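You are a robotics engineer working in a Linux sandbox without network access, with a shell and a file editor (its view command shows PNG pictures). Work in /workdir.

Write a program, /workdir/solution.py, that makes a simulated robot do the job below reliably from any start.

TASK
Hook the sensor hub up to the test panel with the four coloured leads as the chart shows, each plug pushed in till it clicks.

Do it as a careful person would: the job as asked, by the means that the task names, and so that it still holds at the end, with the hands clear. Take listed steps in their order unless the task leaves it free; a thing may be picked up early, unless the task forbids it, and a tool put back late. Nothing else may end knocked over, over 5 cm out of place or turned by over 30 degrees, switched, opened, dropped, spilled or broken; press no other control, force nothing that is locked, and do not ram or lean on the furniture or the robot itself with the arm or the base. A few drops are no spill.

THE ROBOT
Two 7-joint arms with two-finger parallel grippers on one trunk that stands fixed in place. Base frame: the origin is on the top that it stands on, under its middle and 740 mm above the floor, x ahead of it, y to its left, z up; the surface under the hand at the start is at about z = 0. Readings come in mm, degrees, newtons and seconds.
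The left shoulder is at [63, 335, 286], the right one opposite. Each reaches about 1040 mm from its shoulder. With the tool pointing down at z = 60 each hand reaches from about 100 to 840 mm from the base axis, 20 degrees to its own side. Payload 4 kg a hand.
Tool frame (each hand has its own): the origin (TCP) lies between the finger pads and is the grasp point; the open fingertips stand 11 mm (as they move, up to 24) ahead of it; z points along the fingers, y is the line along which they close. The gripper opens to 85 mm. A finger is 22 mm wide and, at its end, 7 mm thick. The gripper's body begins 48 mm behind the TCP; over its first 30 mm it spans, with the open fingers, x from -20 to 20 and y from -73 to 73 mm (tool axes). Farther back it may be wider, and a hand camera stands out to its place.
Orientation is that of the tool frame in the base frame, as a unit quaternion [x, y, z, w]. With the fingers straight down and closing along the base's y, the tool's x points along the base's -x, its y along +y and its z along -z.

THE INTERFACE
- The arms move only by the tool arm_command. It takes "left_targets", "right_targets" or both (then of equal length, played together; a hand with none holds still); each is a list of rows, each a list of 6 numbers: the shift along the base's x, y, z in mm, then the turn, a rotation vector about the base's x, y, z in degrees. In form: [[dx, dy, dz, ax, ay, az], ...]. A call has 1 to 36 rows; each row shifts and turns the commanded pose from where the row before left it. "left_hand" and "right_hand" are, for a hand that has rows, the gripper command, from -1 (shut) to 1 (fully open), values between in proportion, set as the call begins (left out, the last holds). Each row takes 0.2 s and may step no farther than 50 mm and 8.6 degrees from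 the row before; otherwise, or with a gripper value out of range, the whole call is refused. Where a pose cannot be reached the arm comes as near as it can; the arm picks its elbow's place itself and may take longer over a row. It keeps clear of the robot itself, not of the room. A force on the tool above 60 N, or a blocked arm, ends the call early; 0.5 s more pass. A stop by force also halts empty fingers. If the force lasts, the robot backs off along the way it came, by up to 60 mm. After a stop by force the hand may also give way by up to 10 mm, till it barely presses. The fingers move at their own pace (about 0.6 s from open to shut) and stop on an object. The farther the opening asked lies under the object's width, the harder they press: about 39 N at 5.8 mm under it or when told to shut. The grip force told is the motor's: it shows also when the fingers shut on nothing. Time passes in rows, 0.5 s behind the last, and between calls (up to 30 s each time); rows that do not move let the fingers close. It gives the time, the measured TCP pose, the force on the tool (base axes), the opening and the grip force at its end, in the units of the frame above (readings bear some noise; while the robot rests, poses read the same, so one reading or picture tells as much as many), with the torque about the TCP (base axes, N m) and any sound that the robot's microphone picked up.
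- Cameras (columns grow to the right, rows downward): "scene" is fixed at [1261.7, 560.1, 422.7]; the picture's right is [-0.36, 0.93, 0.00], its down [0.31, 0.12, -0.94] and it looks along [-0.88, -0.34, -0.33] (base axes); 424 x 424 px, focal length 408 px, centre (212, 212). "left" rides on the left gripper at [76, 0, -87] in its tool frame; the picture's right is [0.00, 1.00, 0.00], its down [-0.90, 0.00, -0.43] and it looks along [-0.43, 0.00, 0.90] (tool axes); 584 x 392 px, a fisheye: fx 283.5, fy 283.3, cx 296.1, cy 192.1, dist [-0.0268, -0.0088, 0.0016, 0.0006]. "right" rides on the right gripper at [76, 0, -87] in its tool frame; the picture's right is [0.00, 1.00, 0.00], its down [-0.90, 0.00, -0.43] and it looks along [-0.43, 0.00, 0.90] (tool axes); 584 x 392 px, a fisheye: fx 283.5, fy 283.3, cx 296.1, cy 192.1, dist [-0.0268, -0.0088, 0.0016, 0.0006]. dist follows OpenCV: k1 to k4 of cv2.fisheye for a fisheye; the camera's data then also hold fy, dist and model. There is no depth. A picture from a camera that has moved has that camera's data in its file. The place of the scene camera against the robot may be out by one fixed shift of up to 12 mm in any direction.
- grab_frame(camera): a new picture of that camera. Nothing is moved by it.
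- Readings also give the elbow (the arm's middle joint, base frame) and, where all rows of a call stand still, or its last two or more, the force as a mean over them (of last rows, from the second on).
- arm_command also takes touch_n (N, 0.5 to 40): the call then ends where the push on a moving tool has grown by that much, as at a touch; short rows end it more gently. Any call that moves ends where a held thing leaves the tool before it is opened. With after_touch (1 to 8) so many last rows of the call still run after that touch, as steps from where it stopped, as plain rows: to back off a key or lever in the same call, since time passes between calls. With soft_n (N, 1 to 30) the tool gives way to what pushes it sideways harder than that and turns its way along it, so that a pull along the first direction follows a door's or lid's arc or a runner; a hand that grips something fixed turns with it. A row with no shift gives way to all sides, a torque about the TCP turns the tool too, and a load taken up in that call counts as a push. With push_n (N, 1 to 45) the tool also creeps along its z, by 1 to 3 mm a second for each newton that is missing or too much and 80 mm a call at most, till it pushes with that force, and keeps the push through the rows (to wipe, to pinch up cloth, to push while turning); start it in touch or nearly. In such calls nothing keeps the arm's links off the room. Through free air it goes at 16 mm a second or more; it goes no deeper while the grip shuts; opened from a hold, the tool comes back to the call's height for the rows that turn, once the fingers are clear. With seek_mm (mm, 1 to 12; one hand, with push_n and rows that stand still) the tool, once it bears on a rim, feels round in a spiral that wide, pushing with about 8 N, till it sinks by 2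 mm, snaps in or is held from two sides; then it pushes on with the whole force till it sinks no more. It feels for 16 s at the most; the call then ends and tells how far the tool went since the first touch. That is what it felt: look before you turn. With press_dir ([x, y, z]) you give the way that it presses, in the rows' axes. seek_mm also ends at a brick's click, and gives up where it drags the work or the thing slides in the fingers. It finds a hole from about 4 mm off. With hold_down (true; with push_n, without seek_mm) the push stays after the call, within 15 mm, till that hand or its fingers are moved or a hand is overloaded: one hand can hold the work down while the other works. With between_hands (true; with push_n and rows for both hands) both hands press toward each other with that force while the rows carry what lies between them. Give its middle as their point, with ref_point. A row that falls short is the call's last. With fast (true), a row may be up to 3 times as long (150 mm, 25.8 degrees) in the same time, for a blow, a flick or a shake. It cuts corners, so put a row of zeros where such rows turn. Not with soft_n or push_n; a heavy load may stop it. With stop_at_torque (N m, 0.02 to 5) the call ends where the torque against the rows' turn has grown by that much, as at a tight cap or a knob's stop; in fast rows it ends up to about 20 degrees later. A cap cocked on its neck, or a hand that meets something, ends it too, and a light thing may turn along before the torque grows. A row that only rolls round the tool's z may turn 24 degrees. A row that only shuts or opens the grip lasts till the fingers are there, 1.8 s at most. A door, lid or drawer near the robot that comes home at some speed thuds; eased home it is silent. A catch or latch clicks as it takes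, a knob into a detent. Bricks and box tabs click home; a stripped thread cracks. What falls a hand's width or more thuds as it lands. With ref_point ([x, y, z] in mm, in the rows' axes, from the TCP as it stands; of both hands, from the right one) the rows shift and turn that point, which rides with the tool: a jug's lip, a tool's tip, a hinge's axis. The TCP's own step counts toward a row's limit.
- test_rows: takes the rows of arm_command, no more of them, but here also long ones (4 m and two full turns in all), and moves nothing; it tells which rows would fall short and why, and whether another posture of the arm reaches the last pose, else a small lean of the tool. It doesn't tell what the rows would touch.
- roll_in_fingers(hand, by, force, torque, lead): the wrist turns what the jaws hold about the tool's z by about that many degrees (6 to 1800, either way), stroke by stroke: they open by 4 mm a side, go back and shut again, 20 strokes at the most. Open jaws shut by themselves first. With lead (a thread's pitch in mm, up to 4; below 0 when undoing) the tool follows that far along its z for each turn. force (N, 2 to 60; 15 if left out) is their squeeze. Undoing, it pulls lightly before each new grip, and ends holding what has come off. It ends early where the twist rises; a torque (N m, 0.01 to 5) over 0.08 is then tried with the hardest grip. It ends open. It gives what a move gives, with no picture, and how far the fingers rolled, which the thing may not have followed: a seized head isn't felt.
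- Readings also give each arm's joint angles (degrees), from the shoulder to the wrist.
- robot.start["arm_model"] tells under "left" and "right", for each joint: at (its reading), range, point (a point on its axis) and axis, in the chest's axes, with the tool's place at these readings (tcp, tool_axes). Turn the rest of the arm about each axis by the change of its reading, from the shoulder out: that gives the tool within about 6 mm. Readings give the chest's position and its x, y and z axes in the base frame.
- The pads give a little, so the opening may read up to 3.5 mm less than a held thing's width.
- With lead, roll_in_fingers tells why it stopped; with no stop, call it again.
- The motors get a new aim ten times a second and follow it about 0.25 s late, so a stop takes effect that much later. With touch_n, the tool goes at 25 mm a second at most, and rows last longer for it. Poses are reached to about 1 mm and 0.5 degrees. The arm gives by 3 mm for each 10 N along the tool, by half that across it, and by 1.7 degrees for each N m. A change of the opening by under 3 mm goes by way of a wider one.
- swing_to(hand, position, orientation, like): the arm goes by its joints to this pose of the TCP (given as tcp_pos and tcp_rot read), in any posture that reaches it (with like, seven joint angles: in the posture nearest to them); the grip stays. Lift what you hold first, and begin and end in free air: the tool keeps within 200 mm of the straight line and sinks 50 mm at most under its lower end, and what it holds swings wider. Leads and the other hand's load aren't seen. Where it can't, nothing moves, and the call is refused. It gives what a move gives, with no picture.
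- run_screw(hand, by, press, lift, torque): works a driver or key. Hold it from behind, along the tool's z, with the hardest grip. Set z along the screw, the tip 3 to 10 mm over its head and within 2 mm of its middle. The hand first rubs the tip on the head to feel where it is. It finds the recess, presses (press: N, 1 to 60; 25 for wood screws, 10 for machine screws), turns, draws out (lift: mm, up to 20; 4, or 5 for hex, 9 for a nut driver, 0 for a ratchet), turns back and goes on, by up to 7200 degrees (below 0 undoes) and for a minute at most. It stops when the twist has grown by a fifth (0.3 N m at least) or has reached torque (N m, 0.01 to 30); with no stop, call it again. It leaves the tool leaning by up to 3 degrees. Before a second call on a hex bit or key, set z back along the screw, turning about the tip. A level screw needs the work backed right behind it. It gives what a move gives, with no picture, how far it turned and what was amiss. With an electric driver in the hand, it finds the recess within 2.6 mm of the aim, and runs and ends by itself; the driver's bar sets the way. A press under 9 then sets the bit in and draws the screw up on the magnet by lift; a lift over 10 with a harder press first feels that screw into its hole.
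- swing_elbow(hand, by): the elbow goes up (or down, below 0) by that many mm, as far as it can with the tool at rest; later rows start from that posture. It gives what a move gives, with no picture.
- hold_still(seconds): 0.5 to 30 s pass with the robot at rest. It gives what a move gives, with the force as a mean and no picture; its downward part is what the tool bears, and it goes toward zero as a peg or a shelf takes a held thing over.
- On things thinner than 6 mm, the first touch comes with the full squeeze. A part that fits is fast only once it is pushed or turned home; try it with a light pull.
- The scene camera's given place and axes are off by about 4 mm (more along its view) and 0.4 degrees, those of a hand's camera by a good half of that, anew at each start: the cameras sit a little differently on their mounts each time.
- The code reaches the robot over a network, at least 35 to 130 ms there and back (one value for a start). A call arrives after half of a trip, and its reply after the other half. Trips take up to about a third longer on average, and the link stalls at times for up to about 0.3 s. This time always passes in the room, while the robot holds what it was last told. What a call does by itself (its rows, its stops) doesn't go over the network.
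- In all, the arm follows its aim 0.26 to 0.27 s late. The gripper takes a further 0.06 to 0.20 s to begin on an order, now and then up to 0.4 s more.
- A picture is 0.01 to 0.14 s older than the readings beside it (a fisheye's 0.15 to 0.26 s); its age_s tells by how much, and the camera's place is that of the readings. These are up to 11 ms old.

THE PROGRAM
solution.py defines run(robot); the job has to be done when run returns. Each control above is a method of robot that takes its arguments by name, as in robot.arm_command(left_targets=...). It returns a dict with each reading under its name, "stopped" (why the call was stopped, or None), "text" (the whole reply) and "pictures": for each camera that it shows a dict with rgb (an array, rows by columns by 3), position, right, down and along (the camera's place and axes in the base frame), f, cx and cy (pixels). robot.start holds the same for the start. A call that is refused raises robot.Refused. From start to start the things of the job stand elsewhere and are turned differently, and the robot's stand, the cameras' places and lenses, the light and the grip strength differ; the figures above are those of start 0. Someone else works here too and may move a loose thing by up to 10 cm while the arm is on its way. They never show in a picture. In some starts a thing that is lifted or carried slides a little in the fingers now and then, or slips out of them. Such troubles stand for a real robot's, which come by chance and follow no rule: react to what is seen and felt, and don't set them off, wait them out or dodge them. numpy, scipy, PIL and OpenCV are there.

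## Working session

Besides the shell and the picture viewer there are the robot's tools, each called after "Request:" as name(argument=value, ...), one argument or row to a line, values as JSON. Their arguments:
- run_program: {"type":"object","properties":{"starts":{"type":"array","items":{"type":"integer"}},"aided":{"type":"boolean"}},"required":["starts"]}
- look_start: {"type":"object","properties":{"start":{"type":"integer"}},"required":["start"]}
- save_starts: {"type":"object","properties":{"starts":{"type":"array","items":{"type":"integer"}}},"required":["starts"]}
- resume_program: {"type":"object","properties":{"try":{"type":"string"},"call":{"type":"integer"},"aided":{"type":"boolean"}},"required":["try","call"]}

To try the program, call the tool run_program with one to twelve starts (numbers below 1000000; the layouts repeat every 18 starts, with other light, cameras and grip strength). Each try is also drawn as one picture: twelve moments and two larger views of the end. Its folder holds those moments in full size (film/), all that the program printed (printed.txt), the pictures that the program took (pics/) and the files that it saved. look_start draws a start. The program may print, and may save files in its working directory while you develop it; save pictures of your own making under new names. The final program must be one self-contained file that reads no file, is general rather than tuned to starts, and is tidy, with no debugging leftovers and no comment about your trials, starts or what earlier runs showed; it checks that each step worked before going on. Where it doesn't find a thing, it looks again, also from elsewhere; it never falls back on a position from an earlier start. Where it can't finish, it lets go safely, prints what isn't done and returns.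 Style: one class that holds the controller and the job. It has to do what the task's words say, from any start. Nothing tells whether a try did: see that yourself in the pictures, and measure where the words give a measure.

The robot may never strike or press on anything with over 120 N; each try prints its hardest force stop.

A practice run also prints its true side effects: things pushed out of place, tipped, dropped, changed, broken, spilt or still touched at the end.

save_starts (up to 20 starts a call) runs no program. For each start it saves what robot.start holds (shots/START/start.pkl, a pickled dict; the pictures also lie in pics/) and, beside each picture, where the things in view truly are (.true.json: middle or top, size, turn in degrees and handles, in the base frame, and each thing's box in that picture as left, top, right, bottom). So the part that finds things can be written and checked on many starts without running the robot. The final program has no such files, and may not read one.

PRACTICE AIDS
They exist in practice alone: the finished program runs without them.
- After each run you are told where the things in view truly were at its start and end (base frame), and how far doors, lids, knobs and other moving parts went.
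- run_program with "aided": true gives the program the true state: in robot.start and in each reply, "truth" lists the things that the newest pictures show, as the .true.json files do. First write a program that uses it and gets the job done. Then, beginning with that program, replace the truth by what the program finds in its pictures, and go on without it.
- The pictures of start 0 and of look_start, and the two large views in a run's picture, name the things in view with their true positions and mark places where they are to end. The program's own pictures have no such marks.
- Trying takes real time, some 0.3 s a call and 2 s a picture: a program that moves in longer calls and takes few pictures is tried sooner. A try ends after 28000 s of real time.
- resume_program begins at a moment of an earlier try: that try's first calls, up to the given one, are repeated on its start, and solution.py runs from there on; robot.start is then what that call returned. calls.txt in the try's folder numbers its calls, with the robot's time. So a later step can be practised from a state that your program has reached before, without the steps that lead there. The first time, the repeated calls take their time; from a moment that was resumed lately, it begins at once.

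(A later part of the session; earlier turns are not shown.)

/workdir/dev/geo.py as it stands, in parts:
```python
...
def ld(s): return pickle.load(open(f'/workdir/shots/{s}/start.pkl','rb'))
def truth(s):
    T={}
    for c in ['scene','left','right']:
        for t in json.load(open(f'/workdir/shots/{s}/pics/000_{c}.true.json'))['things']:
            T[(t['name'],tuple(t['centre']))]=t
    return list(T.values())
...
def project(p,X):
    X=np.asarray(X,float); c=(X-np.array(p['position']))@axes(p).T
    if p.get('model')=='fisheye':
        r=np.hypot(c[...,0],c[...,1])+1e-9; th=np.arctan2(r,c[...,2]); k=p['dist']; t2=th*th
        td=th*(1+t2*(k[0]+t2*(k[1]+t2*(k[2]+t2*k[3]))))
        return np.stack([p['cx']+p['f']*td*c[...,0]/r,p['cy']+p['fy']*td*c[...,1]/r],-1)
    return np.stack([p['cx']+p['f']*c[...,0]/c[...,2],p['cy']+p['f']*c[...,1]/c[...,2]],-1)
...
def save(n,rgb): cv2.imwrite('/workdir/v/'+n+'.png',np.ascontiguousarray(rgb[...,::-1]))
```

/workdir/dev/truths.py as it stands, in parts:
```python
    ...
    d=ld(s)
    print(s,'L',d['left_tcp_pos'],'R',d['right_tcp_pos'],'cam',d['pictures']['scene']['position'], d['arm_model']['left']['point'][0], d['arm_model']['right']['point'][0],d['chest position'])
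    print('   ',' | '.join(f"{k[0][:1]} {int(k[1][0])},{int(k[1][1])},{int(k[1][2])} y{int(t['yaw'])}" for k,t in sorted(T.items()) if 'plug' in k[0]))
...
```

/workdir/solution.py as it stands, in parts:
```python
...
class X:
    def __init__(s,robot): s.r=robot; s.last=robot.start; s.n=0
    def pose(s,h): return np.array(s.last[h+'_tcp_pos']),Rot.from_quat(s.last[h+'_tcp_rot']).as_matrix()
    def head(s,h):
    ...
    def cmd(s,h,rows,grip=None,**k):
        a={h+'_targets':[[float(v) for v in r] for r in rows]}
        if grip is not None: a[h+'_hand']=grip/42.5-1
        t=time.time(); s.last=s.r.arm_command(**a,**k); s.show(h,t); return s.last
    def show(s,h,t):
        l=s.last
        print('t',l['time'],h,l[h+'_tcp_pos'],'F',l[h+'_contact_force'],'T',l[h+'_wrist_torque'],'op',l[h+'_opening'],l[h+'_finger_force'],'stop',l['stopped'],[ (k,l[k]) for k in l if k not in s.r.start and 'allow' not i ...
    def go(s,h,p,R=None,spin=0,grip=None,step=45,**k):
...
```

```bash
mkdir -p /workdir/src; cd /workdir/src; cat > 00_head.py <<'E'
"""Hook the sensor hub up to the test panel with the four coloured leads, as the chart shows.

Units are mm, degrees and newtons, in the base frame. A hand's pose is the array
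[x, y, z, heading, pitch, roll]: with pitch and roll at zero the fingers point straight down and
the tool's -x, along which a held plug points, has that heading. Headings are not wrapped, so they
also tell how far the wrist is wound.
"""
import itertools

import cv2
import numpy as np
from scipy import ndimage, optimize, sparse
from scipy.sparse import csgraph
from scipy.spatial import cKDTree
from scipy.spatial.transform import Rotation

HANDS = ("left", "right")
UP = np.array([0.0, 0.0, 1.0])
HUES = {"yellow": (39, 72), "orange": (8, 38), "green": (85, 165), "purple": (250, 320)}
PANEL_HUE = (180, 232)

# The boxes: each has a row of four sockets in its face, with a label over each.
BOX_LENGTH, BOX_DEPTH, BOX_HEIGHT = 192.0, 64.0, 88.0
SOCKET_Z, SOCKET_OFFSETS = 52.0, 45.0 * np.array([-1.5, -0.5, 0.5, 1.5])
RING_RADIUS, HOLE_RADIUS, RING_HEIGHT = 10.5, 6.0, 1.0
LABEL_RISE, LABEL_SIZE = 24.5, (18.0, 16.0)
CHART_HEIGHT, CHART_LEAN, CHART_GAP = 265.0, 30.0, 105.0

# A plug, along its axis from where the coloured body meets the collar.
PLUG_RADIUS, CABLE_RADIUS = 8.0, 2.5
PLUG_STATIONS = np.array([-42.0, -35.1, -35.0, -27.0, -20.5, 0.0])
PLUG_RADII = np.array([2.5, 2.5, 3.6, 4.4, 8.0, 8.0])
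COLLAR_END, NOSE_END = 15.5, 26.0

# The arm and its hand.
WRIST_BACK, UPPER_ARM, FOREARM = 310.0, 421.0, 314.0
FINGER_TIP = 23.5
CAMERA_PLACE = np.array([76.0, 0.0, -87.0])
CAMERA_AXES = np.array([[0.0, 1.0, 0.0], [-0.903, 0.0, -0.43], [-0.43, 0.0, 0.903]])
FULL_OPENING = 85.0
HIGH, CARRY = 335.0, 92.0


def unit(heading):
    """Level unit vector(s) with that heading."""
    angle = np.radians(heading)
    return np.stack([np.cos(angle), np.sin(angle), np.zeros_like(angle)], -1)


def heading_of(vector):
    return np.degrees(np.arctan2(vector[..., 1], vector[..., 0]))


def nearest_turn(angle, to=0.0):
    """The angle, plus the whole turns that bring it nearest to another."""
    return to + (angle - to + 180.0) % 360.0 - 180.0


def length(vector):
    return np.linalg.norm(vector, axis=-1)


def tool_axes(pose):
    """Matrix whose columns are the tool's axes at the pose(s)."""
    angles = np.asarray(pose, float)[..., 3:] * [1, -1, 1]
    turn = Rotation.from_euler("ZYX", angles.reshape(-1, 3), degrees=True).as_matrix()
    return (turn * [-1, 1, -1]).reshape(angles.shape[:-1] + (3, 3))


def project(picture, points):
    """Pixels at which a picture shows the points."""
    local = (np.asarray(points, float) - picture["position"]) @ picture["axes"].T
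    off = np.hypot(local[..., 0], local[..., 1]) + 1e-9
    if picture.get("model") == "fisheye":
        angle = np.arctan2(off, local[..., 2])
        scale = angle * np.polyval([*picture["dist"][::-1], 1.0], angle ** 2) / off
    else:
        scale = 1.0 / np.maximum(local[..., 2], 1e-3)
    focal = [picture["f"], picture.get("fy", picture["f"])]
    return local[..., :2] * scale[..., None] * focal + [picture["cx"], picture["cy"]]


def rays(picture, pixels):
    """Unit directions in which a hand camera sees the pixels."""
    flat = (np.asarray(pixels, float) - [picture["cx"], picture["cy"]]) / [picture["f"], picture["fy"]]
    bent = length(flat)[..., None] + 1e-9
    angle = bent
    for _ in range(6):
        angle = bent / np.polyval([*picture["dist"][::-1], 1.0], np.minimum(angle, 1.4) ** 2)
    return np.concatenate([np.sin(angle) * flat / bent, np.cos(angle)], -1) @ picture["axes"]


def at_height(picture, pixels, z):
    """Points at height z that lie behind the pixels."""
    way = rays(picture, pixels)
    return picture["position"] + way * (z - picture["position"][2]) / np.minimum(way[..., 2:], -1e-3)


def sample(picture, layer, points, outside=0.0):
    """Values that a layer of the picture has at the points."""
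    pixels = project(picture, points)
    values = ndimage.map_coordinates(layer, [pixels[..., 1].ravel(), pixels[..., 0].ravel()], order=1, cval=outside)
    return values.reshape(pixels.shape[:-1])


def sheet(middle, right, down, width, height, step):
    """Grid of points on a rectangle, rows by columns by 3."""
    across = np.arange(-(width // (2 * step)), width // (2 * step) + 1) * step
    along = np.arange(-(height // (2 * step)), height // (2 * step) + 1) * step
    return middle + across[None, :, None] * right + along[:, None, None] * down


def gap_to_block(points, low, high):
    """Distance from an axis-aligned block, below zero inside it."""
    out = np.maximum(np.subtract(low, points), np.subtract(points, high))
    return length(np.maximum(out, 0)) + np.minimum(out.max(-1), 0)


def gap_to_rod(points, start, end, radius):
    """Distance from a rod with round ends."""
    axis = np.subtract(end, start)
    share = np.clip((points - start) @ axis / (axis @ axis), 0, 1)
    return length(points - start - share[..., None] * axis) - radius


def gap_to_post(points, foot, radius, height):
    """Distance from an upright cylinder."""
    side, top = length(points[..., :2] - foot[:2]) - radius, points[..., 2] - height
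    return np.hypot(np.maximum(side, 0), np.maximum(top, 0)) + np.minimum(np.maximum(side, top), 0)


E
cat > 10_motion.py <<'E'
class HookUp:
    """The controller and the job."""

    def __init__(self, robot):
        self.robot = robot
        self.now = robot.start
        chest = np.array(self.now["chest position"], float)
        self.shoulder, self.wrist_sense = {}, {}
        for hand in HANDS:
            model = self.now["arm_model"][hand]
            self.shoulder[hand] = chest + [*model["point"][0][:2], 0.0]
            self.wrist_sense[hand] = -np.sign(np.dot(model["axis"][6], model["tool_axes"][2]))
        self.opening = dict.fromkeys(HANDS, FULL_OPENING)
        self.boxes = []        # middle of the socket row, and the heading in which a plug goes in
        self.sockets = []      # box, place in its row, the colour it takes, and whether that is in
        self.leads = {}        # per colour: its loose plugs and the points of its cable
        self.failures = []     # colour and place of each grasp that came to nothing

    # ---------------------------------------------------------------- the arms

    def pose(self, hand):
        """The measured pose, its heading wound as far as the last joint is."""
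        axes = Rotation.from_quat(self.now[hand + "_tcp_rot"]).as_matrix()
        angles = Rotation.from_matrix(axes * [-1, 1, -1]).as_euler("ZYX", degrees=True) * [1, -1, 1]
        pose = np.r_[self.now[hand + "_tcp_pos"], angles]
        wound = 180.0 + self.wrist_sense[hand] * self.now[hand + "_joint angles"][6]
        pose[3] = nearest_turn(pose[3], heading_of(self.wrist(hand, pose)) + wound)
        return pose

    def wrist(self, hand, poses):
        """Where the wrist is at the pose(s), from the shoulder."""
        return poses[..., :3] - WRIST_BACK * tool_axes(poses)[..., 2] - self.shoulder[hand]

    def reach_margin(self, hand, poses):
        """How far the pose(s) lie within what the arm's length and its last joint allow."""
        wrist = self.wrist(hand, poses)
        span = length(wrist)
        bend = np.arccos(np.clip((FOREARM ** 2 + span ** 2 - UPPER_ARM ** 2) / (2 * FOREARM * span), 0.2, 1))
        elbow_help = np.degrees(np.arctan(0.6 * np.tan(bend)))
        wound = poses[..., 3] - heading_of(wrist)
        longest = UPPER_ARM + FOREARM - 15 - 0.1 * np.maximum(wrist[..., 2] - 150, 0)
        return np.min([longest - span, length(wrist[..., :2]) - 265, 2 * (170 + elbow_help - abs(wound - 180)),
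                       2 * (140 - abs(heading_of(wrist)))], 0)

    def windings(self, hand, pose):
        """The pose with each winding of the wrist that the arm can take up, the nearest first."""
        middle = nearest_turn(pose[3], heading_of(self.wrist(hand, pose)) + 180)
        poses = [np.r_[pose[:3], middle + turn, pose[4:]] for turn in (0, -360, 360)]
        present = self.pose(hand)[3]
        return sorted((p for p in poses if self.reach_margin(hand, p) > 0), key=lambda p: abs(p[3] - present))

    @staticmethod
    def hand_balls(opening):
        """Balls [x, y, z, radius] in the tool frame that cover the hand."""
        pad, knuckle = opening / 2, 52.0 + 0.25 * min(opening, 50.0)
        tip = FINGER_TIP - max(opening - 30.0, 0.0) ** 2 / 240
        half = [(pad + 3.5, tip - 3.5, 3.5), (pad + 5, tip - 15, 5), (pad + 7, tip - 30, 6)]
        balls = [(x, side * y, z, r) for y, z, r in half for x in (-7.5, 7.5) for side in (-1, 1)]
        link = np.linspace((pad + 21, tip - 49.5), (knuckle, -69), 5)
        balls += [(x, side * y, z, 8) for y, z in link for x in (-9, 9) for side in (-1, 1)]
        balls += [(0, 0, -55, 22), (0, 0, -90, 40), (0, -35, -80, 22), (0, 35, -80, 22), (-45, 0, -85, 24),
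                  (-45, 0, -110, 24), (82, 0, -98, 25), (45, -22, -160, 32), (45, 22, -160, 32)]
        balls += [(0, 0, z, 46) for z in range(-130, -311, -45)]
        return np.array(balls, float)

    def box_frame(self, box, points):
        """Points as (to the right, out of the face, height), seen from before the box."""
        offset = points - box["middle"] * [1, 1, 0]
        return offset @ np.array([unit(box["heading"] - 90), -unit(box["heading"]), UP]).T

    def gap_to_fixtures(self, points):
        """Distance from the boxes and from the robot's trunk and arm bases."""
        origin = np.zeros(3)
        gaps = [gap_to_post(points, origin, 51, 88), gap_to_block(points, (-112, -32, 86), (82, 32, 125)),
                gap_to_rod(points, np.array([0.0, 0, 110]), (-190, 0, 810), 18)]
        for foot in self.shoulder.values():
            gaps += [gap_to_post(points, foot, 52, 200), gap_to_rod(points, foot - 30 * UP, foot + 10 * UP, 90)]
        for box in self.boxes:
            gaps.append(gap_to_block(self.box_frame(box, points), (-BOX_LENGTH / 2, -BOX_DEPTH, -50),
                                     (BOX_LENGTH / 2, RING_HEIGHT, BOX_HEIGHT)))
        return np.min(gaps, 0)

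    def gap_to_chart(self, points):
        """Distance from the room behind the boxes, anywhere in which the chart may stand."""
        if not self.boxes:
            return points[..., 2] - CHART_HEIGHT
        right, out, height = np.moveaxis(self.box_frame(self.bench(), points), -1, 0)
        return np.max([out + 70 + 0.3 * height, height - CHART_HEIGHT - 10, abs(right) - 420], 0)

    def bench(self):
        """The boxes taken as one."""
        return {"middle": np.mean([box["middle"] for box in self.boxes], 0),
                "heading": float(heading_of(sum(unit(box["heading"]) for box in self.boxes)))}

    def clearance(self, hand, poses, opening=None, other_arm=True):
        """Least distance of the hand at each pose from all that stands on the table."""
        balls = self.hand_balls(self.opening[hand] if opening is None else opening)
        points = poses[..., None, :3] + balls[:, :3] @ np.swapaxes(tool_axes(poses), -1, -2)
        gaps = [self.gap_to_fixtures(points), self.gap_to_chart(points)]
        for socket in self.sockets:
            if socket["filled"]:
                mouth, way = self.mouth(socket)
                gaps.append(gap_to_rod(points, mouth, mouth - 50 * way, PLUG_RADIUS))
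        if other_arm:
            other = HANDS[hand == "left"]
            pose = self.pose(other)
            joints = [self.shoulder[other], np.array(self.now[other + "_elbow"]),
                      self.shoulder[other] + self.wrist(other, pose), pose[:3]]
            gaps += [gap_to_rod(points, a, b, r) for a, b, r in zip(joints, joints[1:], (60, 60, 100))]
        return (np.min(gaps, 0) - balls[:, 3]).min(-1)

    def mouth(self, socket):
        """The middle of a socket's ring, and the way in."""
        box = self.boxes[socket["box"]]
        way = unit(box["heading"])
        return box["middle"] + SOCKET_OFFSETS[socket["place"]] * unit(box["heading"] - 90) - RING_HEIGHT * way, way

    @staticmethod
    def between(waypoints, stride=40.0, turn=8.0):
        """Poses along the waypoints, a row apart, with short rows at each leg's ends."""
        poses = [waypoints[0]]
        for start, end in zip(waypoints, waypoints[1:]):
            rows = max(length(end[:3] - start[:3]) / stride, abs(end[3:] - start[3:]).sum() / turn)
            if rows > 1e-3:
                shares = np.ones(int(np.ceil(rows)))
                if rows > 1:
                    shares = np.r_[0.4, shares, 0.4]
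                poses += list(start + np.outer(np.cumsum(shares) / shares.sum(), end - start))
        return np.array(poses)

    @staticmethod
    def rows_along(poses):
        turns = Rotation.from_matrix(tool_axes(poses))
        return np.c_[np.diff(poses[:, :3], axis=0), (turns[1:] * turns[:-1].inv()).as_rotvec(degrees=True)].tolist()

    def command(self, hand, rows, opening=None, **options):
        if opening is not None:
            self.opening[hand] = opening
            options[hand + "_hand"] = 2 * opening / FULL_OPENING - 1
        self.now = self.robot.arm_command(**{hand + "_targets": rows}, **options)
        return self.now

    def grip(self, hand, opening):
        """Set the fingers, and tell the opening that they come to."""
        return self.command(hand, [[0.0] * 6] * 3, opening)[hand + "_opening"]

    def move(self, hand, *waypoints, stride=40.0, opening=None, **options):
        """Go straight from waypoint to waypoint; false if the arm was stopped."""
        poses = self.between([self.pose(hand), *waypoints], stride)
        rows = self.rows_along(poses) if len(poses) > 1 else []
        for first in range(0, len(rows), 36):
            if self.command(hand, rows[first:first + 36], opening, **options)["stopped"]:
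                return False
        return True

    def arrived(self, hand, pose, tolerance=8.0):
        off = self.pose(hand) - pose
        return length(off[:3]) < tolerance and abs(off[3:]).max() < tolerance / 2

    def can_follow(self, hand, waypoints):
        """Ask the robot whether the arm gets along the waypoints from where it is."""
        poses = [self.pose(hand)]
        for end in waypoints:
            count = int(abs(end[3] - poses[-1][3]) // 90) + 1
            poses += list(np.linspace(poses[-1], end, count + 1)[1:])
        try:
            reply = self.robot.test_rows(**{hand + "_targets": self.rows_along(np.array(poses))})
        except self.robot.Refused:
            return False
        return hand + " hand would fall short" not in reply

    def route(self, hand, goal, start=None, lowest=110.0, other_arm=True):
        """Waypoints of a clear way to the goal: up, across (round the shoulder if need be) and down."""
        start = self.pose(hand) if start is None else start
        top, foot = max(start[2], goal[2], lowest), self.shoulder[hand] * [1, 1, 0]
        if length(goal[:2] - start[:2]) < 15 and abs(goal[3] - start[3]) < 15:
            top = max(start[2], goal[2])
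        ends = np.array([start, goal])
        bearings, radii = heading_of(ends[:, :3] - foot), length(ends[:, :2] - foot[:2])
        needed = min(15.0, self.clearance(hand, ends, other_arm=other_arm).min() - 2)
        slack = min(0.0, self.reach_margin(hand, start) - 2)
        for height in [top] + [h for h in (170.0, 240.0, HIGH, HIGH + 50) if h > top]:
            for legs, bulge in ((1, 0), (4, 0), (4, 80), (4, -80), (4, 160)):
                shares = np.linspace(0, 1, legs + 1)
                across = np.linspace(start, goal, legs + 1)
                radius = np.interp(shares, (0, 1), radii) + bulge * np.sin(np.pi * shares)
                across[:, :3] = foot + radius[:, None] * unit(np.interp(shares, (0, 1), bearings))
                across[:, 2] = height
                for waypoints in ([*across[1:-1], goal], [*across[:-1], goal], [*across[1:], goal], [*across, goal]):
                    poses = self.between([start, *waypoints], 20.0)
                    away = np.minimum(length(poses[:, :2] - start[:2]), length(poses[:, :2] - goal[:2])) > 15
                    if (poses[away, 2] >= min(lowest, height) - 1).all() and self.reach_margin(hand, poses).min() > slack \
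                            and self.clearance(hand, poses, other_arm=other_arm).min() > needed:
                        return waypoints
        return None

    def travel(self, hand, goal, opening=None):
        """Take the empty hand to the goal, with the other one out of the way."""
        self.park(HANDS[hand == "left"])
        return self.follow_route(hand, goal, opening)

    def follow_route(self, hand, goal, opening=None):
        waypoints = self.route(hand, goal)
        if waypoints is None or not self.can_follow(hand, waypoints):
            return False
        return self.move(hand, *waypoints, opening=opening) and self.arrived(hand, goal)

    def park(self, hand):
        """Take a hand up and out to its own side."""
        side = np.sign(self.shoulder[hand][1])
        place = self.shoulder[hand] * [1, 1, 0] + 400 * unit(70.0 * side) + (HIGH + 25) * UP
        present = self.pose(hand)
        if length(present[:3] - place) < 30:
            return True
        wound = np.clip(present[3] - heading_of(self.wrist(hand, present)), 30, 330)
        return self.follow_route(hand, np.r_[place, 70.0 * side + wound, 0, 0])

E
cat > 20_camera.py <<'E'
    # ---------------------------------------------------------------- pictures

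    @staticmethod
    def develop(picture):
        """A picture with square axes, the colour cast taken out, and the layers used to find things."""
        picture = dict(picture, position=np.array(picture["position"], float))
        left, _, right = np.linalg.svd(np.array([picture["right"], picture["down"], picture["along"]], float))
        picture["axes"] = left @ right
        rgb = picture["rgb"].astype(np.float32) / 255
        top, low = rgb.max(-1), rgb.min(-1)
        plain = (top > 0.25) & (top < 0.97) & (top - low < 0.38 * top)
        grey = np.median(rgb[plain] / rgb[plain].mean(-1, keepdims=True), 0) if plain.any() else 1.0
        rgb = (rgb / grey).astype(np.float32)
        picture["grey"] = rgb.mean(-1)
        picture["chroma"] = rgb.max(-1) - rgb.min(-1)
        picture["hue"], picture["saturation"], _ = cv2.split(cv2.cvtColor(cv2.GaussianBlur(rgb, (0, 0), 0.6), cv2.COLOR_RGB2HSV))
        return picture

    @staticmethod
    def coloured(picture, hues, saturation=0.3, chroma=0.1):
        return ((picture["hue"] > hues[0]) & (picture["hue"] < hues[1]) & (picture["saturation"] > saturation)
                & (picture["chroma"] > chroma))

    def photograph(self, hand):
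        """A picture from the hand's camera, once the arm is at rest."""
        self.now = self.robot.hold_still(seconds=0.5)
        return self.develop(self.robot.grab_frame(camera=hand)["pictures"][hand])

    def viewpoints(self, points, facing, places, hands=HANDS):
        """Hands and poses that put a camera at one of the places with the points in view, the best first."""
        sight = points[None] - places[:, None]
        distance = length(sight)
        lines = points[None, :, None] - sight[:, :, None] * np.linspace(0.08, 0.9, 22)[:, None]
        sharpness = np.maximum(-sight @ facing / distance, 0) ** 0.5 / distance * (self.gap_to_fixtures(lines).min(-1) > 0)
        options = []
        for hand in hands:
            present = self.pose(hand)
            for heading in np.arange(0.0, 360.0, 15.0):
                poses = np.c_[places, np.tile([heading, 0, 0], (len(places), 1))]
                axes = tool_axes(poses[0])
                poses[:, :3] -= axes @ CAMERA_PLACE
                poses[:, 3] = nearest_turn(heading, heading_of(self.wrist(hand, poses)) + 180)
                local = sight @ axes @ CAMERA_AXES.T
                off_axis = np.arccos(local[..., 2] / distance)
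                row = off_axis * local[..., 1] / (length(local[..., :2]) + 1e-9)
                seen = (off_axis < 0.97) & (row > -0.62) & (row < 0.08)
                effort = (length(poses[:, :3] - present[:3]) / 4000 + abs(poses[:, 3] - present[3]) / 1200
                          + 0.1 * (length(present[:2]) > 700))
                worth = 5 * np.log(seen.mean(1) + 1e-6) + np.log((sharpness * seen).mean(1) + 1e-9) - effort
                usable = (self.reach_margin(hand, poses) > 15) & (abs(poses[:, 3] - heading_of(self.wrist(hand, poses)) - 180) < 160)
                options += [(w, hand, pose) for w, pose in zip(worth[usable], poses[usable])]
        for _, hand, pose in sorted(options, key=lambda option: -option[0])[:300]:
            if self.clearance(hand, pose, FULL_OPENING, other_arm=False) > 25:
                yield hand, pose

    def views(self, points, facing, places, count=3):
        """Pictures of the points, each from another of the places, for as long as more are asked for."""
        used = []
        for hand, pose in self.viewpoints(points, facing, places):
            if len(used) >= count + 3 or count == 0:
                return
            if all(length(pose[:3] - earlier[:3]) > 60 for earlier in used):
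                used.append(pose)
                if self.travel(hand, pose, FULL_OPENING):
                    count -= 1
                    yield self.photograph(hand)

    @staticmethod
    def lattice(box, rights, outs, heights):
        """Points before a box, by their places to the right, out of its face and over the table."""
        grid = np.array(list(itertools.product(rights, outs, heights)), float)
        return box["middle"] * [1, 1, 0] + grid @ np.array([unit(box["heading"] - 90), -unit(box["heading"]), UP])

E
cat > 30_boxes.py <<'E'
    # ---------------------------------------------------------------- the boxes

    def spot_panel(self, pictures):
        """Middle and long direction of the footprint that is blue in all the pictures, or None."""
        step = 4.0
        ground = sheet(np.array([400.0, 0, 0]), unit(0.0), unit(90.0), 1200, 1800, step)
        votes, counts = np.zeros(ground.shape[:2]), np.zeros(ground.shape[:2])
        for picture in pictures:
            blue = cv2.morphologyEx(self.coloured(picture, PANEL_HUE, 0.28, 0.04).astype(np.uint8), cv2.MORPH_OPEN, np.ones((3, 3)))
            layer = np.where(picture["grey"] < 0.13, np.nan, 0.0).astype(np.float32)
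            for outline in cv2.findContours(blue, cv2.RETR_EXTERNAL, cv2.CHAIN_APPROX_SIMPLE)[0]:
                cv2.fillConvexPoly(layer, cv2.convexHull(outline), 1.0)
            for z in (8.0, 44.0, 80.0):
                seen = sample(picture, layer, ground + z * UP, np.nan)
                votes += np.nan_to_num(seen)
                counts += np.isfinite(seen)
        evidence = ((votes - 3 * (counts - votes)) / (3 * len(pictures))).astype(np.float32)
        offsets = sheet(np.zeros(3), unit(0.0), unit(90.0), 220, 220, step)
        best = (0.25, None)
        for heading in np.arange(0.0, 180.0, 3.0):
            inside = (abs(offsets @ unit(heading)) < BOX_LENGTH / 2 + 4) & (abs(offsets @ unit(heading + 90)) < BOX_DEPTH / 2 + 4)
            fit = cv2.filter2D(evidence, -1, (inside / inside.sum()).astype(np.float32))
            if fit.max() > best[0]:
                best = (fit.max(), (ground[np.unravel_index(fit.argmax(), fit.shape)], heading))
        return best[1]

E
cat > ../dev/build.sh <<'E'
#!/bin/bash
# build.sh [tail file]
cd /workdir; cat src/[0-8]*.py ${1:-src/90_run.py} > solution.py; python3 -m py_compile solution.py && wc -l solution.py
E
chmod +x ../dev/build.sh; echo > /tmp/empty.py; ../dev/build.sh /tmp/empty.py; cd ../dev; cat > t_coarse.py <<'E'
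import sys; sys.path.insert(0,'/workdir')
from solution import *
import geo,time
class R: pass
for s in range(36):
    r=R(); r.start=geo.ld(s); h=HookUp(r)
    pics=[h.develop(p) for p in r.start['pictures'].values()]
    t=time.time(); f=h.spot_panel(pics)
    ch=[t for t in geo.truth(s) if 'chart' in t['name']][0]
    if f is None: print(s,None); continue
    a=nearest_turn(2*f[1],2*ch['yaw'])/2; d=f[0]-ch['centre']
    print(s,f[0][:2],'yaw',a,'dyaw',a-ch['yaw'],'rel chart',round(d@unit(a)),round(d@unit(a-90)),'cam n',round((pics[0]['position']-f[0])@unit(a-90)),'%.1fs'%(time.time()-t),[h.pose(k).round()[3] for k in HANDS],[h.reach_margin(k,h.pose(k)).round() for k in HANDS])
E
python3 t_coarse.py | sed 's/np.float64//g'
```

```text
448 solution.py
0 [364. 448.] yaw 45.0 dyaw -2.0 rel chart 12 162 cam n 556 0.5s [(360.0), (360.0)] [(87.0), (124.0)]
1 [436. 372.] yaw 45.0 dyaw 6.0 rel chart 6 163 cam n 703 0.5s [(0.0), (360.0)] [(62.0), (139.0)]
2 [ 512. -296.] yaw -45.0 dyaw -4.0 rel chart 93 218 cam n 369 0.5s [(0.0), (0.0)] [(12.0), (84.0)]
3 [ 516. -296.] yaw -45.0 dyaw 0.0 rel chart 135 169 cam n 435 0.5s [(0.0), (0.0)] [(20.0), (88.0)]
4 [ 512. -296.] yaw -45.0 dyaw -8.0 rel chart 71 190 cam n 460 0.5s [(0.0), (0.0)] [(19.0), (86.0)]
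5 [340. 116.] yaw -135.0 dyaw 2.0 rel chart 139 209 cam n 641 0.5s [(360.0), (360.0)] [(107.0), (72.0)]
6 [372. 444.] yaw 45.0 dyaw 5.0 rel chart 12 175 cam n 706 0.5s [(360.0), (360.0)] [(102.0), (114.0)]
7 [ 516. -296.] yaw -45.0 dyaw 10.0 rel chart 52 187 cam n 734 0.5s [(0.0), (0.0)] [(20.0), (88.0)]
8 [436. 372.] yaw 45.0 dyaw 7.0 rel chart 3 180 cam n 731 0.5s [(360.0), (360.0)] [(70.0), (132.0)]
9 [ 516. -300.] yaw -45.0 dyaw 7.0 rel chart 34 168 cam n 1365 0.5s [(0.0), (0.0)] [(18.0), (83.0)]
10 [444. 376.] yaw 45.0 dyaw -3.0 rel chart 3 212 cam n 674 0.5s [(360.0), (360.0)] [(75.0), (79.0)]
11 [ 516. -300.] yaw -45.0 dyaw -4.0 rel chart 108 180 cam n 437 0.5s [(0.0), (0.0)] [(2.0), (121.0)]
12 [ 516. -296.] yaw -45.0 dyaw 5.0 rel chart 177 198 cam n 426 0.5s [(0.0), (360.0)] [(9.0), (-7.0)]
13 [344. 120.] yaw -135.0 dyaw 6.0 rel chart 165 202 cam n 316 0.5s [(360.0), (360.0)] [(98.0), (134.0)]
14 [ 512. -296.] yaw -45.0 dyaw 8.0 rel chart 17 175 cam n 412 0.5s [(0.0), (0.0)] [(22.0), (101.0)]
15 [ 508. -292.] yaw -45.0 dyaw 6.0 rel chart 74 204 cam n 686 0.5s [(0.0), (0.0)] [(30.0), (101.0)]
16 [ 512. -296.] yaw -45.0 dyaw -4.0 rel chart 210 170 cam n 645 0.5s [(0.0), (0.0)] [(25.0), (122.0)]
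17 [436. 376.] yaw 45.0 dyaw 8.0 rel chart 4 169 cam n 684 0.5s [(360.0), (360.0)] [(104.0), (134.0)]
18 [352. 428.] yaw 45.0 dyaw -2.0 rel chart -11 168 cam n 911 0.5s [(360.0), (360.0)] [(112.0), (88.0)]
19 [436. 376.] yaw 45.0 dyaw 6.0 rel chart 8 160 cam n 1093 0.5s [(360.0), (360.0)] [(87.0), (98.0)]
20 [ 516. -300.] yaw -45.0 dyaw -4.0 rel chart 98 218 cam n 682 0.4s [(0.0), (0.0)] [(17.0), (91.0)]
21 [ 516. -300.] yaw -45.0 dyaw 0.0 rel chart 138 172 cam n 603 0.4s [(0.0), (0.0)] [(39.0), (126.0)]
22 [ 504. -284.] yaw -45.0 dyaw -8.0 rel chart 57 187 cam n 640 0.4s [(0.0), (0.0)] [(21.0), (111.0)]
23 [336. 116.] yaw -135.0 dyaw 2.0 rel chart 141 212 cam n 485 0.5s [(360.0), (360.0)] [(110.0), (111.0)]
24 None
25 [ 512. -296.] yaw -45.0 dyaw 10.0 rel chart 49 190 cam n 565 0.5s [(0.0), (0.0)] [(6.0), (100.0)]
26 None
27 [ 516. -292.] yaw -45.0 dyaw 7.0 rel chart 28 163 cam n 690 0.5s [(0.0), (0.0)] [(5.0), (116.0)]
28 [440. 372.] yaw 45.0 dyaw -3.0 rel chart -3 212 cam n 530 0.5s [(360.0), (360.0)] [(101.0), (103.0)]
29 [ 512. -300.] yaw -45.0 dyaw -4.0 rel chart 105 183 cam n 453 0.5s [(0.0), (0.0)] [(-10.0), (102.0)]
30 [ 516. -296.] yaw -48.0 dyaw 2.0 rel chart 187 188 cam n 793 0.5s [(0.0), (0.0)] [(43.0), (52.0)]
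31 [340. 120.] yaw -135.0 dyaw 6.0 rel chart 168 205 cam n 564 0.5s [(360.0), (360.0)] [(129.0), (128.0)]
32 [ 516. -300.] yaw -48.0 dyaw 5.0 rel chart 32 174 cam n 760 0.5s [(0.0), (0.0)] [(3.0), (129.0)]
33 [ 512. -292.] yaw -45.0 dyaw 6.0 rel chart 76 201 cam n 621 0.5s [(0.0), (0.0)] [(37.0), (98.0)]
34 [ 512. -296.] yaw -45.0 dyaw -4.0 rel chart 210 170 cam n 384 0.5s [(0.0), (0.0)] [(15.0), (108.0)]
35 [436. 384.] yaw 42.0 dyaw 5.0 rel chart 18 163 cam n 612 0.5s [(360.0), (360.0)] [(72.0), (93.0)]
```

```bash
cd /workdir/dev; cat > t2.py <<'E'
import sys; sys.path.insert(0,'/workdir')
from solution import *
import geo
ims=[]
for s in (24,26):
    row=[]
    for c,p in geo.ld(s)['pictures'].items():
        p=HookUp.develop(p); im=p['rgb'].copy(); m=HookUp.coloured(p,PANEL_HUE,.28,.04); im[m]=(im[m]*0.5+[0,0,127]).astype(np.uint8)
        row.append(im[:392])
        m=HookUp.coloured(p,(150,260),.15,.03)&(p['grey']<0.5); print(s,c,np.percentile(p['saturation'][m],[10,50,90]),np.percentile(p['hue'][m],[10,50,90]),np.percentile(p['grey'][m],[10,50,90]))
    ims.append(np.hstack(row))
geo.save('z',np.vstack(ims))
PAN={0:(364,444,45),6:(364,444,45),1:(436,374,45),8:(436,374,45),10:(436,374,45),17:(436,374,45),5:(340,118,-135),13:(340,118,-135)}
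C={'g':(0,160,0),'y':(220,200,0),'o':(255,110,0),'p':(140,40,200)}
ims=[]
for s in range(18):
    x,y,a=PAN.get(s,(514,-297,-45)); u=unit(float(a)); n=unit(a-90.); o=np.array([x,y,0])+n*32-u*120
    im=np.full((270,520,3),235,np.uint8); f=lambda P:(int(240+(np.array(P)-o)@u/2),int(60+(np.array(P)-o)@n/2))
    for k in (-120,120): cv2.rectangle(im,f(o+u*(k-96)),f(o+u*(k+96)-n*64),(60,60,90),-1)
    for P in ((0,0,0),(60,330,0),(60,-330,0)): cv2.circle(im,f(P),25,(120,120,120),-1)
    cv2.line(im,f((-110,0,0)),f((80,0,0)),(90,90,90),12)
    for P,c in (((60,330,0),(255,0,0)),((60,-330,0),(0,0,255))):
        for r in (265,718): cv2.circle(im,f(P),r//2,c,1)
    T=geo.truth(s)
    for t in T:
        if 'lead' in t['name']:
            cv2.line(im,f(t['corners'][0]),f(t['corners'][2]),C[t['name'][0]],1)
        if 'plug' in t['name']: cv2.circle(im,f(t['centre']),6,C[t['name'][0]],-1)
    cv2.putText(im,str(s),(5,20),0,0.7,(0,0,0),2); cv2.rectangle(im,(0,0),(519,269),(0,0,0)); ims.append(im)
geo.save('z2',np.vstack([np.hstack(ims[i*3:i*3+3]) for i in range(6)]))
E
python3 t2.py
```

```text
24 scene [0.21541812 0.43780106 0.47984728] [205.99000244 207.45295715 227.21121216] [0.17514795 0.22825015 0.35965222]
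24 right [0.23971933 0.3728106  0.42788592] [203.37371826 204.94873047 206.54933167] [0.13004689 0.28981325 0.38636073]
24 left [0.21499353 0.3018682  0.32040672] [204.23400116 206.87799072 208.12422943] [0.33372602 0.47844338 0.49669862]
26 scene [0.22164779 0.37477237 0.45215084] [206.29087067 208.35057831 228.70675659] [0.15189433 0.21020354 0.39446464]
26 right [0.23831062 0.39097559 0.45990175] [203.78578186 205.35157776 207.8110199 ] [0.16623321 0.28107014 0.38062119]
26 left [0.1576383  0.29660885 0.3981456 ] [201.9385376  205.87999725 208.13317871] [0.30343524 0.428128   0.48987517]
```

View /workdir/v/z.png

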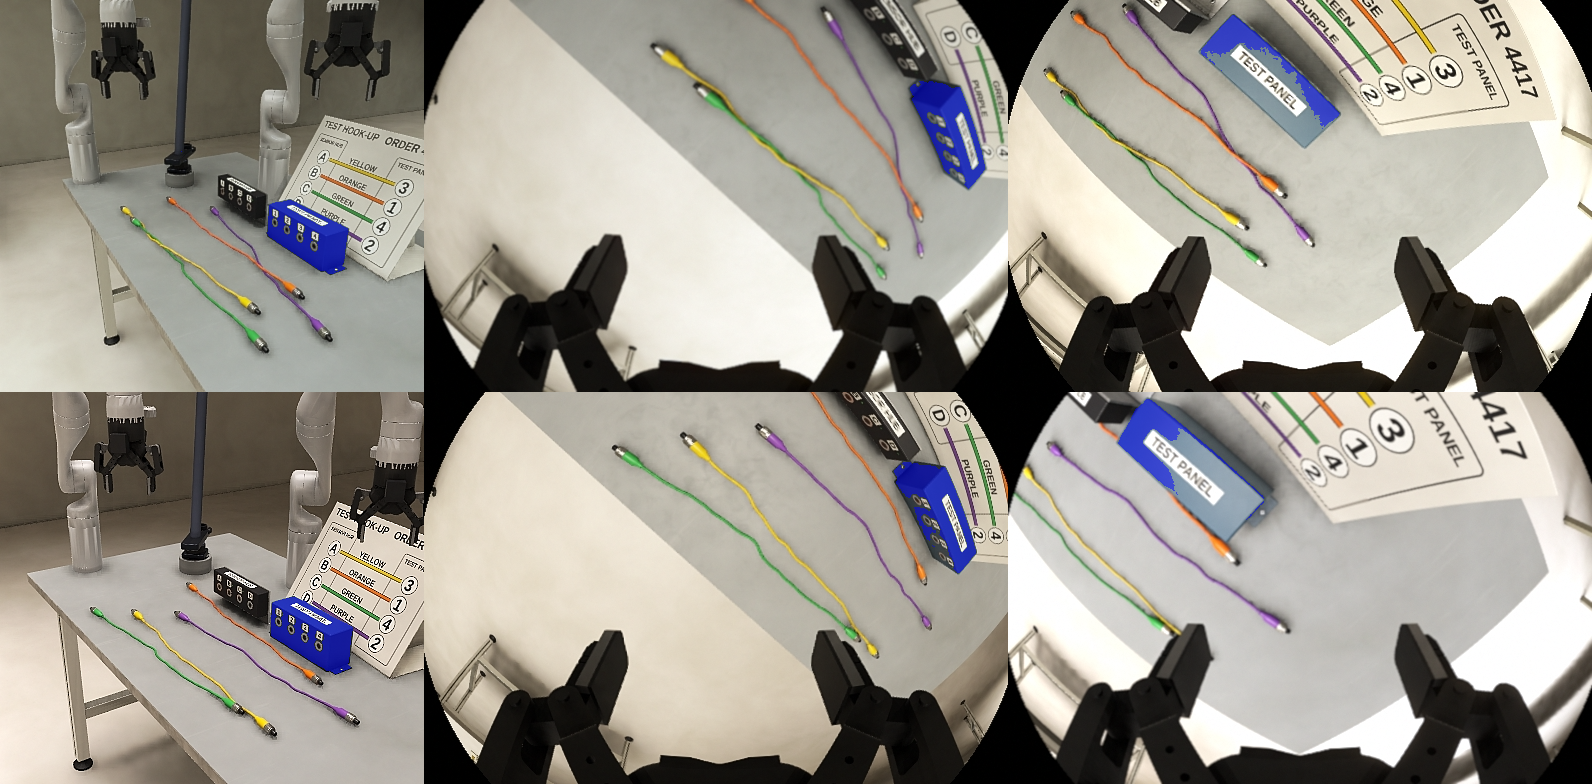

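View /workdir/v/z2.png

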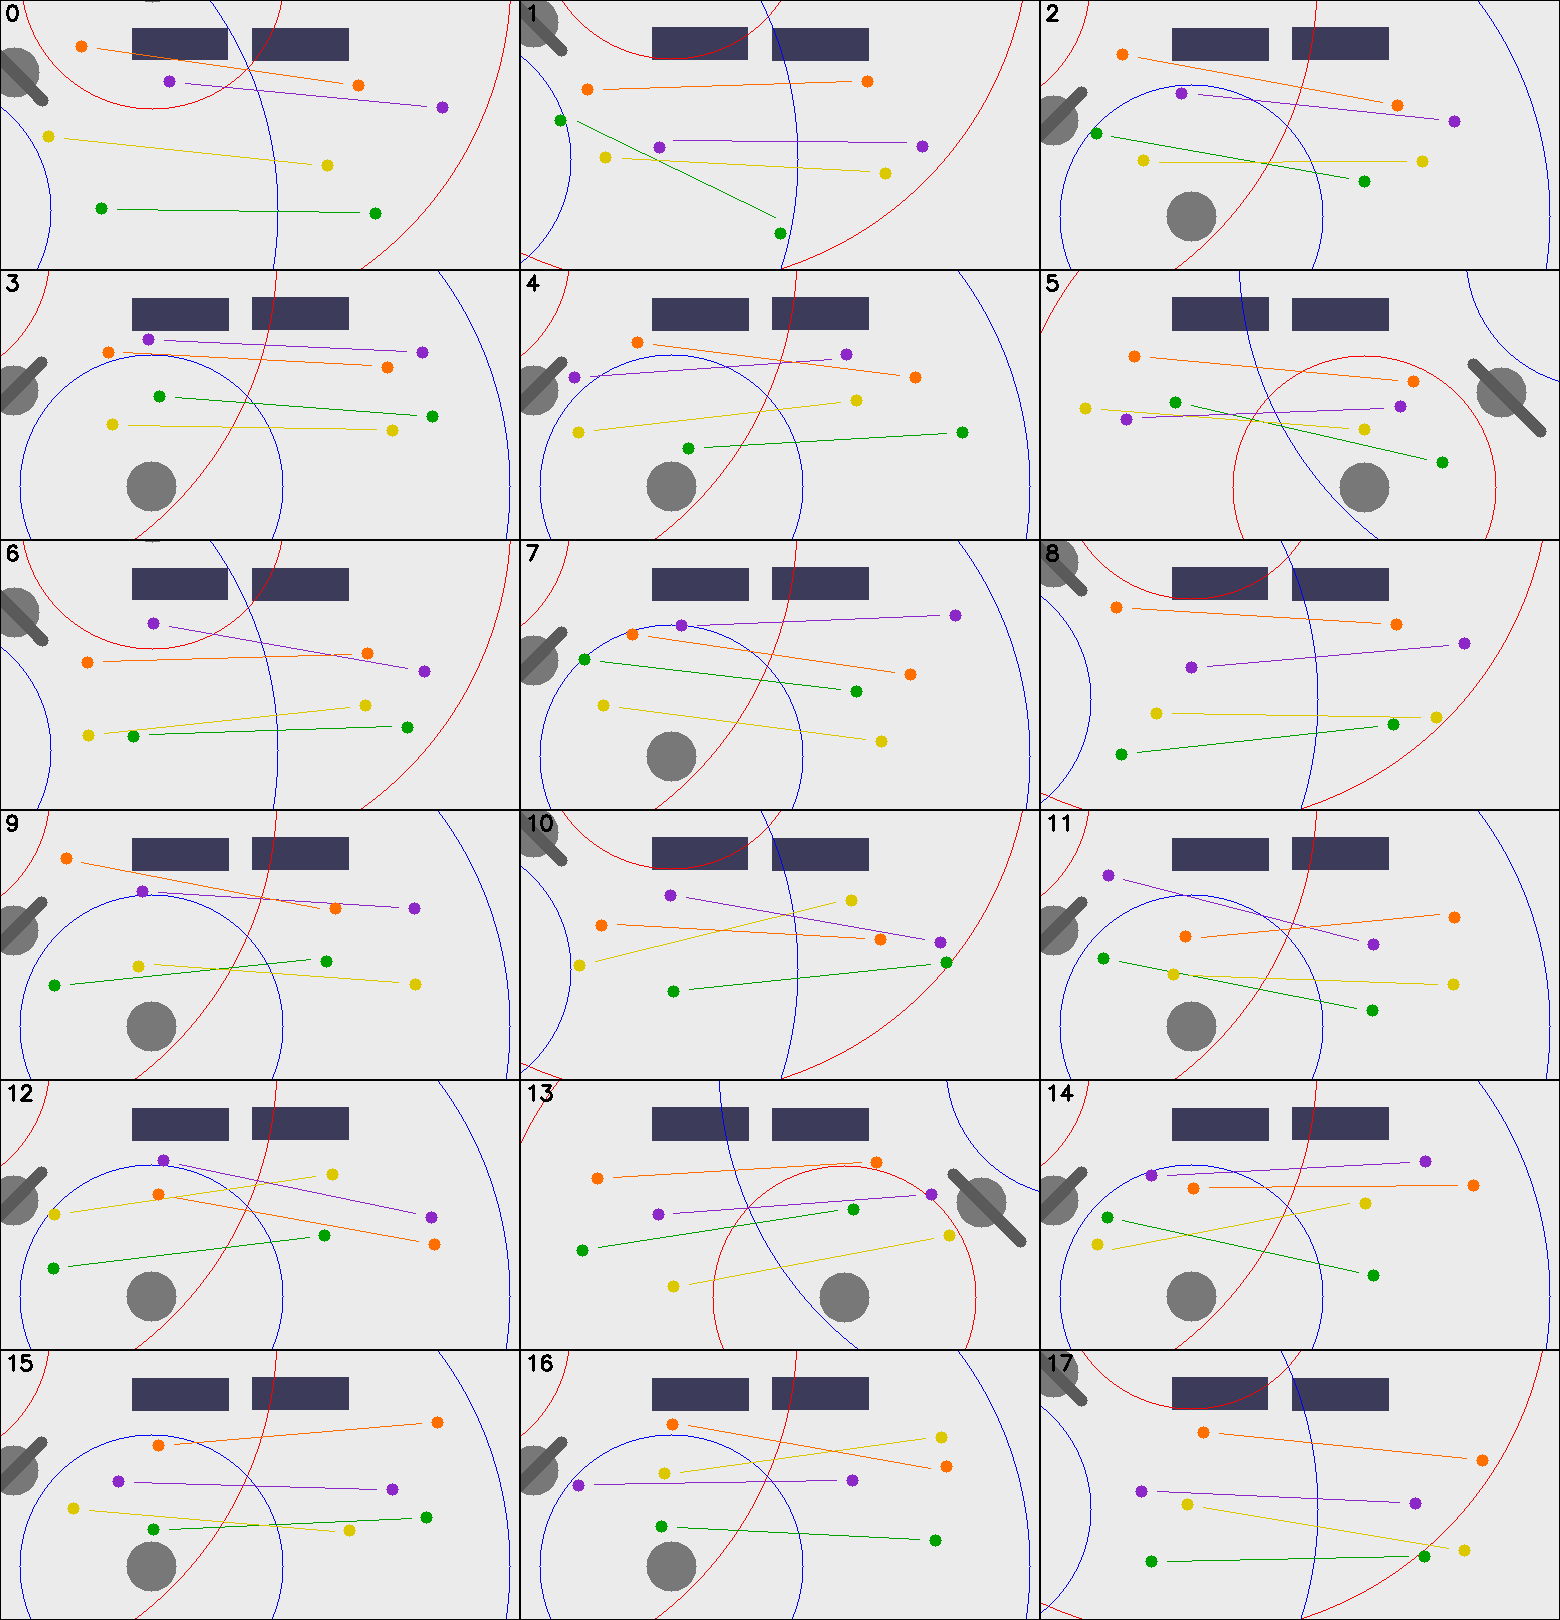

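```bash
cd /workdir/src; sed -i 's/PANEL_HUE, 0.28, 0.04/PANEL_HUE, 0.19, 0.04/' 30_boxes.py; cat >> 30_boxes.py <<'E'
    @staticmethod
    def face_pattern(right, up):
        """How bright a box's face is, by the distance from the middle of the nearest socket."""
        def within(distance):
            return np.clip(0.5 - distance / 1.5, 0, 1)
        radius = np.hypot(right, up)
        label = within(abs(right) - LABEL_SIZE[0] / 2) * within(abs(up - LABEL_RISE) - LABEL_SIZE[1] / 2)
        sign = within(abs(right) - 4) * within(abs(up - LABEL_RISE) - 5.5)
        return (label - 0.45 * sign + 0.5 * within(radius - RING_RADIUS) * within(HOLE_RADIUS - radius)).astype(np.float32)

    def face_match(self, picture, box, spread=0.0):
        """How well the picture shows a face at the box's place, for each shift along it of up to spread."""
        step, rise = 1.5, 10.0
        flat = sheet(rise * UP, unit(0.0), -UP, 180, 51, step)
        right = flat[..., 0] - SOCKET_OFFSETS[abs(flat[..., :1] - SOCKET_OFFSETS).argmin(-1)]
        points = sheet(box["middle"] + rise * UP, unit(box["heading"] - 90), -UP, 180 + 2 * spread, 51, step)
        fit = cv2.matchTemplate(sample(picture, picture["grey"], points), self.face_pattern(right, flat[..., 2]),
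                                cv2.TM_CCOEFF_NORMED)[0]
        return (np.arange(len(fit)) - (len(fit) - 1) / 2) * step, fit

    @staticmethod
    def shifted(box, right, out, turn):
        return {"middle": box["middle"] + right * unit(box["heading"] - 90) - out * unit(box["heading"]),
                "heading": box["heading"] + turn}

    def find_face(self, picture, guess, rights, out, turn):
        """The best-fitting face within those ranges of the guess, and how well it fits."""
        best = (-1.0, guess)
        for right in np.arange(rights[0] + 30, rights[1], 60.0):
            for change in itertools.product(np.arange(-out, out + 1, 3.0), np.arange(-turn, turn + 1, 3.0)):
                box = self.shifted(guess, right, *change)
                shifts, fit = self.face_match(picture, box, 33.0)
                if fit.max() > best[0]:
                    best = (fit.max(), self.shifted(box, shifts[fit.argmax()], 0, 0))
        result = optimize.minimize(lambda x: -self.face_match(picture, self.shifted(best[1], *x))[1][0], np.zeros(3),
                                   method="Nelder-Mead", options={"initial_simplex": np.r_[[np.zeros(3)], np.eye(3)], "xatol": 0.03})
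        return -result.fun, self.shifted(best[1], *result.x)

    def locate_boxes(self):
        """Find the blue panel from above, then its face and the hub's beside it."""
        pictures = [self.develop(picture) for picture in self.now["pictures"].values()]
        scene = self.develop(self.now["pictures"]["scene"])
        footprint = self.spot_panel(pictures)
        for place in ((400, 250), (400, -250), (620, 350), (620, -350), (250, 0)):
            if footprint is None:
                places = np.array([(*place, HIGH + 100.0)])
                pictures += self.views(places * [1, 1, 0], UP, places, 1)
                footprint = self.spot_panel([scene, pictures[-1]])
        if footprint is None:
            raise RuntimeError("the test panel is nowhere to be seen")
        middle, along = footprint
        for heading in sorted((along - 90, along + 90), key=lambda h: (scene["position"] - middle) @ unit(h)):
            guess = {"middle": middle - BOX_DEPTH / 2 * unit(heading) + SOCKET_Z * UP, "heading": heading}
            places = self.lattice(guess, range(-240, 241, 60), (220, 270, 320), (410,))
            for picture in self.views(self.lattice(guess, range(-330, 331, 110), (3,), (65,)), -unit(heading), places):
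                fit, panel = self.find_face(picture, guess, (-60, 60), 27, 9)
                hubs = [self.find_face(picture, panel, rights, 36, 9) for rights in ((-350, -170), (170, 350))]
                hub_fit, hub = max(hubs, key=lambda found: found[0])
                print(f"faces fit by {fit:.2f} and {hub_fit:.2f}")
                if min(fit, hub_fit) > 0.55:
                    self.boxes = [hub, panel]
                    return
        raise RuntimeError("the sockets are nowhere to be seen")

    def survey_box(self, index):
        """Measure a box from close by; gives the signs on its labels."""
        box = self.boxes[index]
        places = self.lattice(box, range(-100, 101, 25), (110, 135, 160), (160, 190))
        for picture in self.views(self.lattice(box, (-85, 0, 85), (3,), (40, 88)), -unit(box["heading"]), places):
            fit, found = self.find_face(picture, box, (-30, 30), 12, 3)
            print(f"box {index}: {found['middle'].round(1)}, heading {found['heading']:.1f}, fit {fit:.2f}")
            if fit > 0.7:
                self.boxes[index] = found
                right = unit(found["heading"] - 90)
                return [sample(picture, picture["grey"], sheet(found["middle"] + offset * right + LABEL_RISE * UP, right, -UP, 15, 14, 0.25))
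                        for offset in SOCKET_OFFSETS]
        raise RuntimeError("a box's sockets can't be made out")

E
cat > /tmp/survey.py <<'E'

def run(robot):
    import pickle
    h=HookUp(robot); log=[]
    ph=h.photograph
    def photo(hand):
        p=ph(hand); log.append((h.tag,hand,{k:p[k] for k in p if k not in('grey','chroma','hue','saturation')},h.pose(hand),h.now[hand+'_joint angles'],list(h.boxes)))
        print(h.tag,hand,h.now['time'],h.pose(hand).round(),h.now[hand+'_joint angles']); return p
    h.photograph=photo
    cf=h.can_follow
    def can(hand,w):
        r=cf(hand,w)
        if not r: print('CANNOT',hand,h.pose(hand).round(),np.array(w).round())
        return r
    h.can_follow=can
    try:
        h.tag='high'; h.locate_boxes()
        for i in (0,1):
            h.tag=f'box{i}'; h.survey_box(i)
        b=h.bench(); h.tag='chart'
        pts=np.r_[h.lattice(b,(-280,0,280),(-135,),(45,)),h.lattice(b,(-280,0,280),(-230,),(210,))]
        fac=-unit(b['heading'])*0.87+0.5*UP
        for p in h.views(pts,fac,h.lattice(b,range(-120,121,40),(-20,30,80),(340,380,420)),1): pass
        for side in (-1,1):
            h.tag=f'half{side}'
            for p in h.views(h.lattice(b,side*np.array([30,230,430]),(20,170,330),(8,)),UP,h.lattice(b,side*np.arange(110,331,40),range(80,301,40),(300,360)),1): pass
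    finally:
        pickle.dump(log,open('log.pkl','wb'))
E
../dev/build.sh /tmp/survey.py; cd ../dev;  python3 t_coarse.py | grep -c None
```

```text
553 solution.py
0
```

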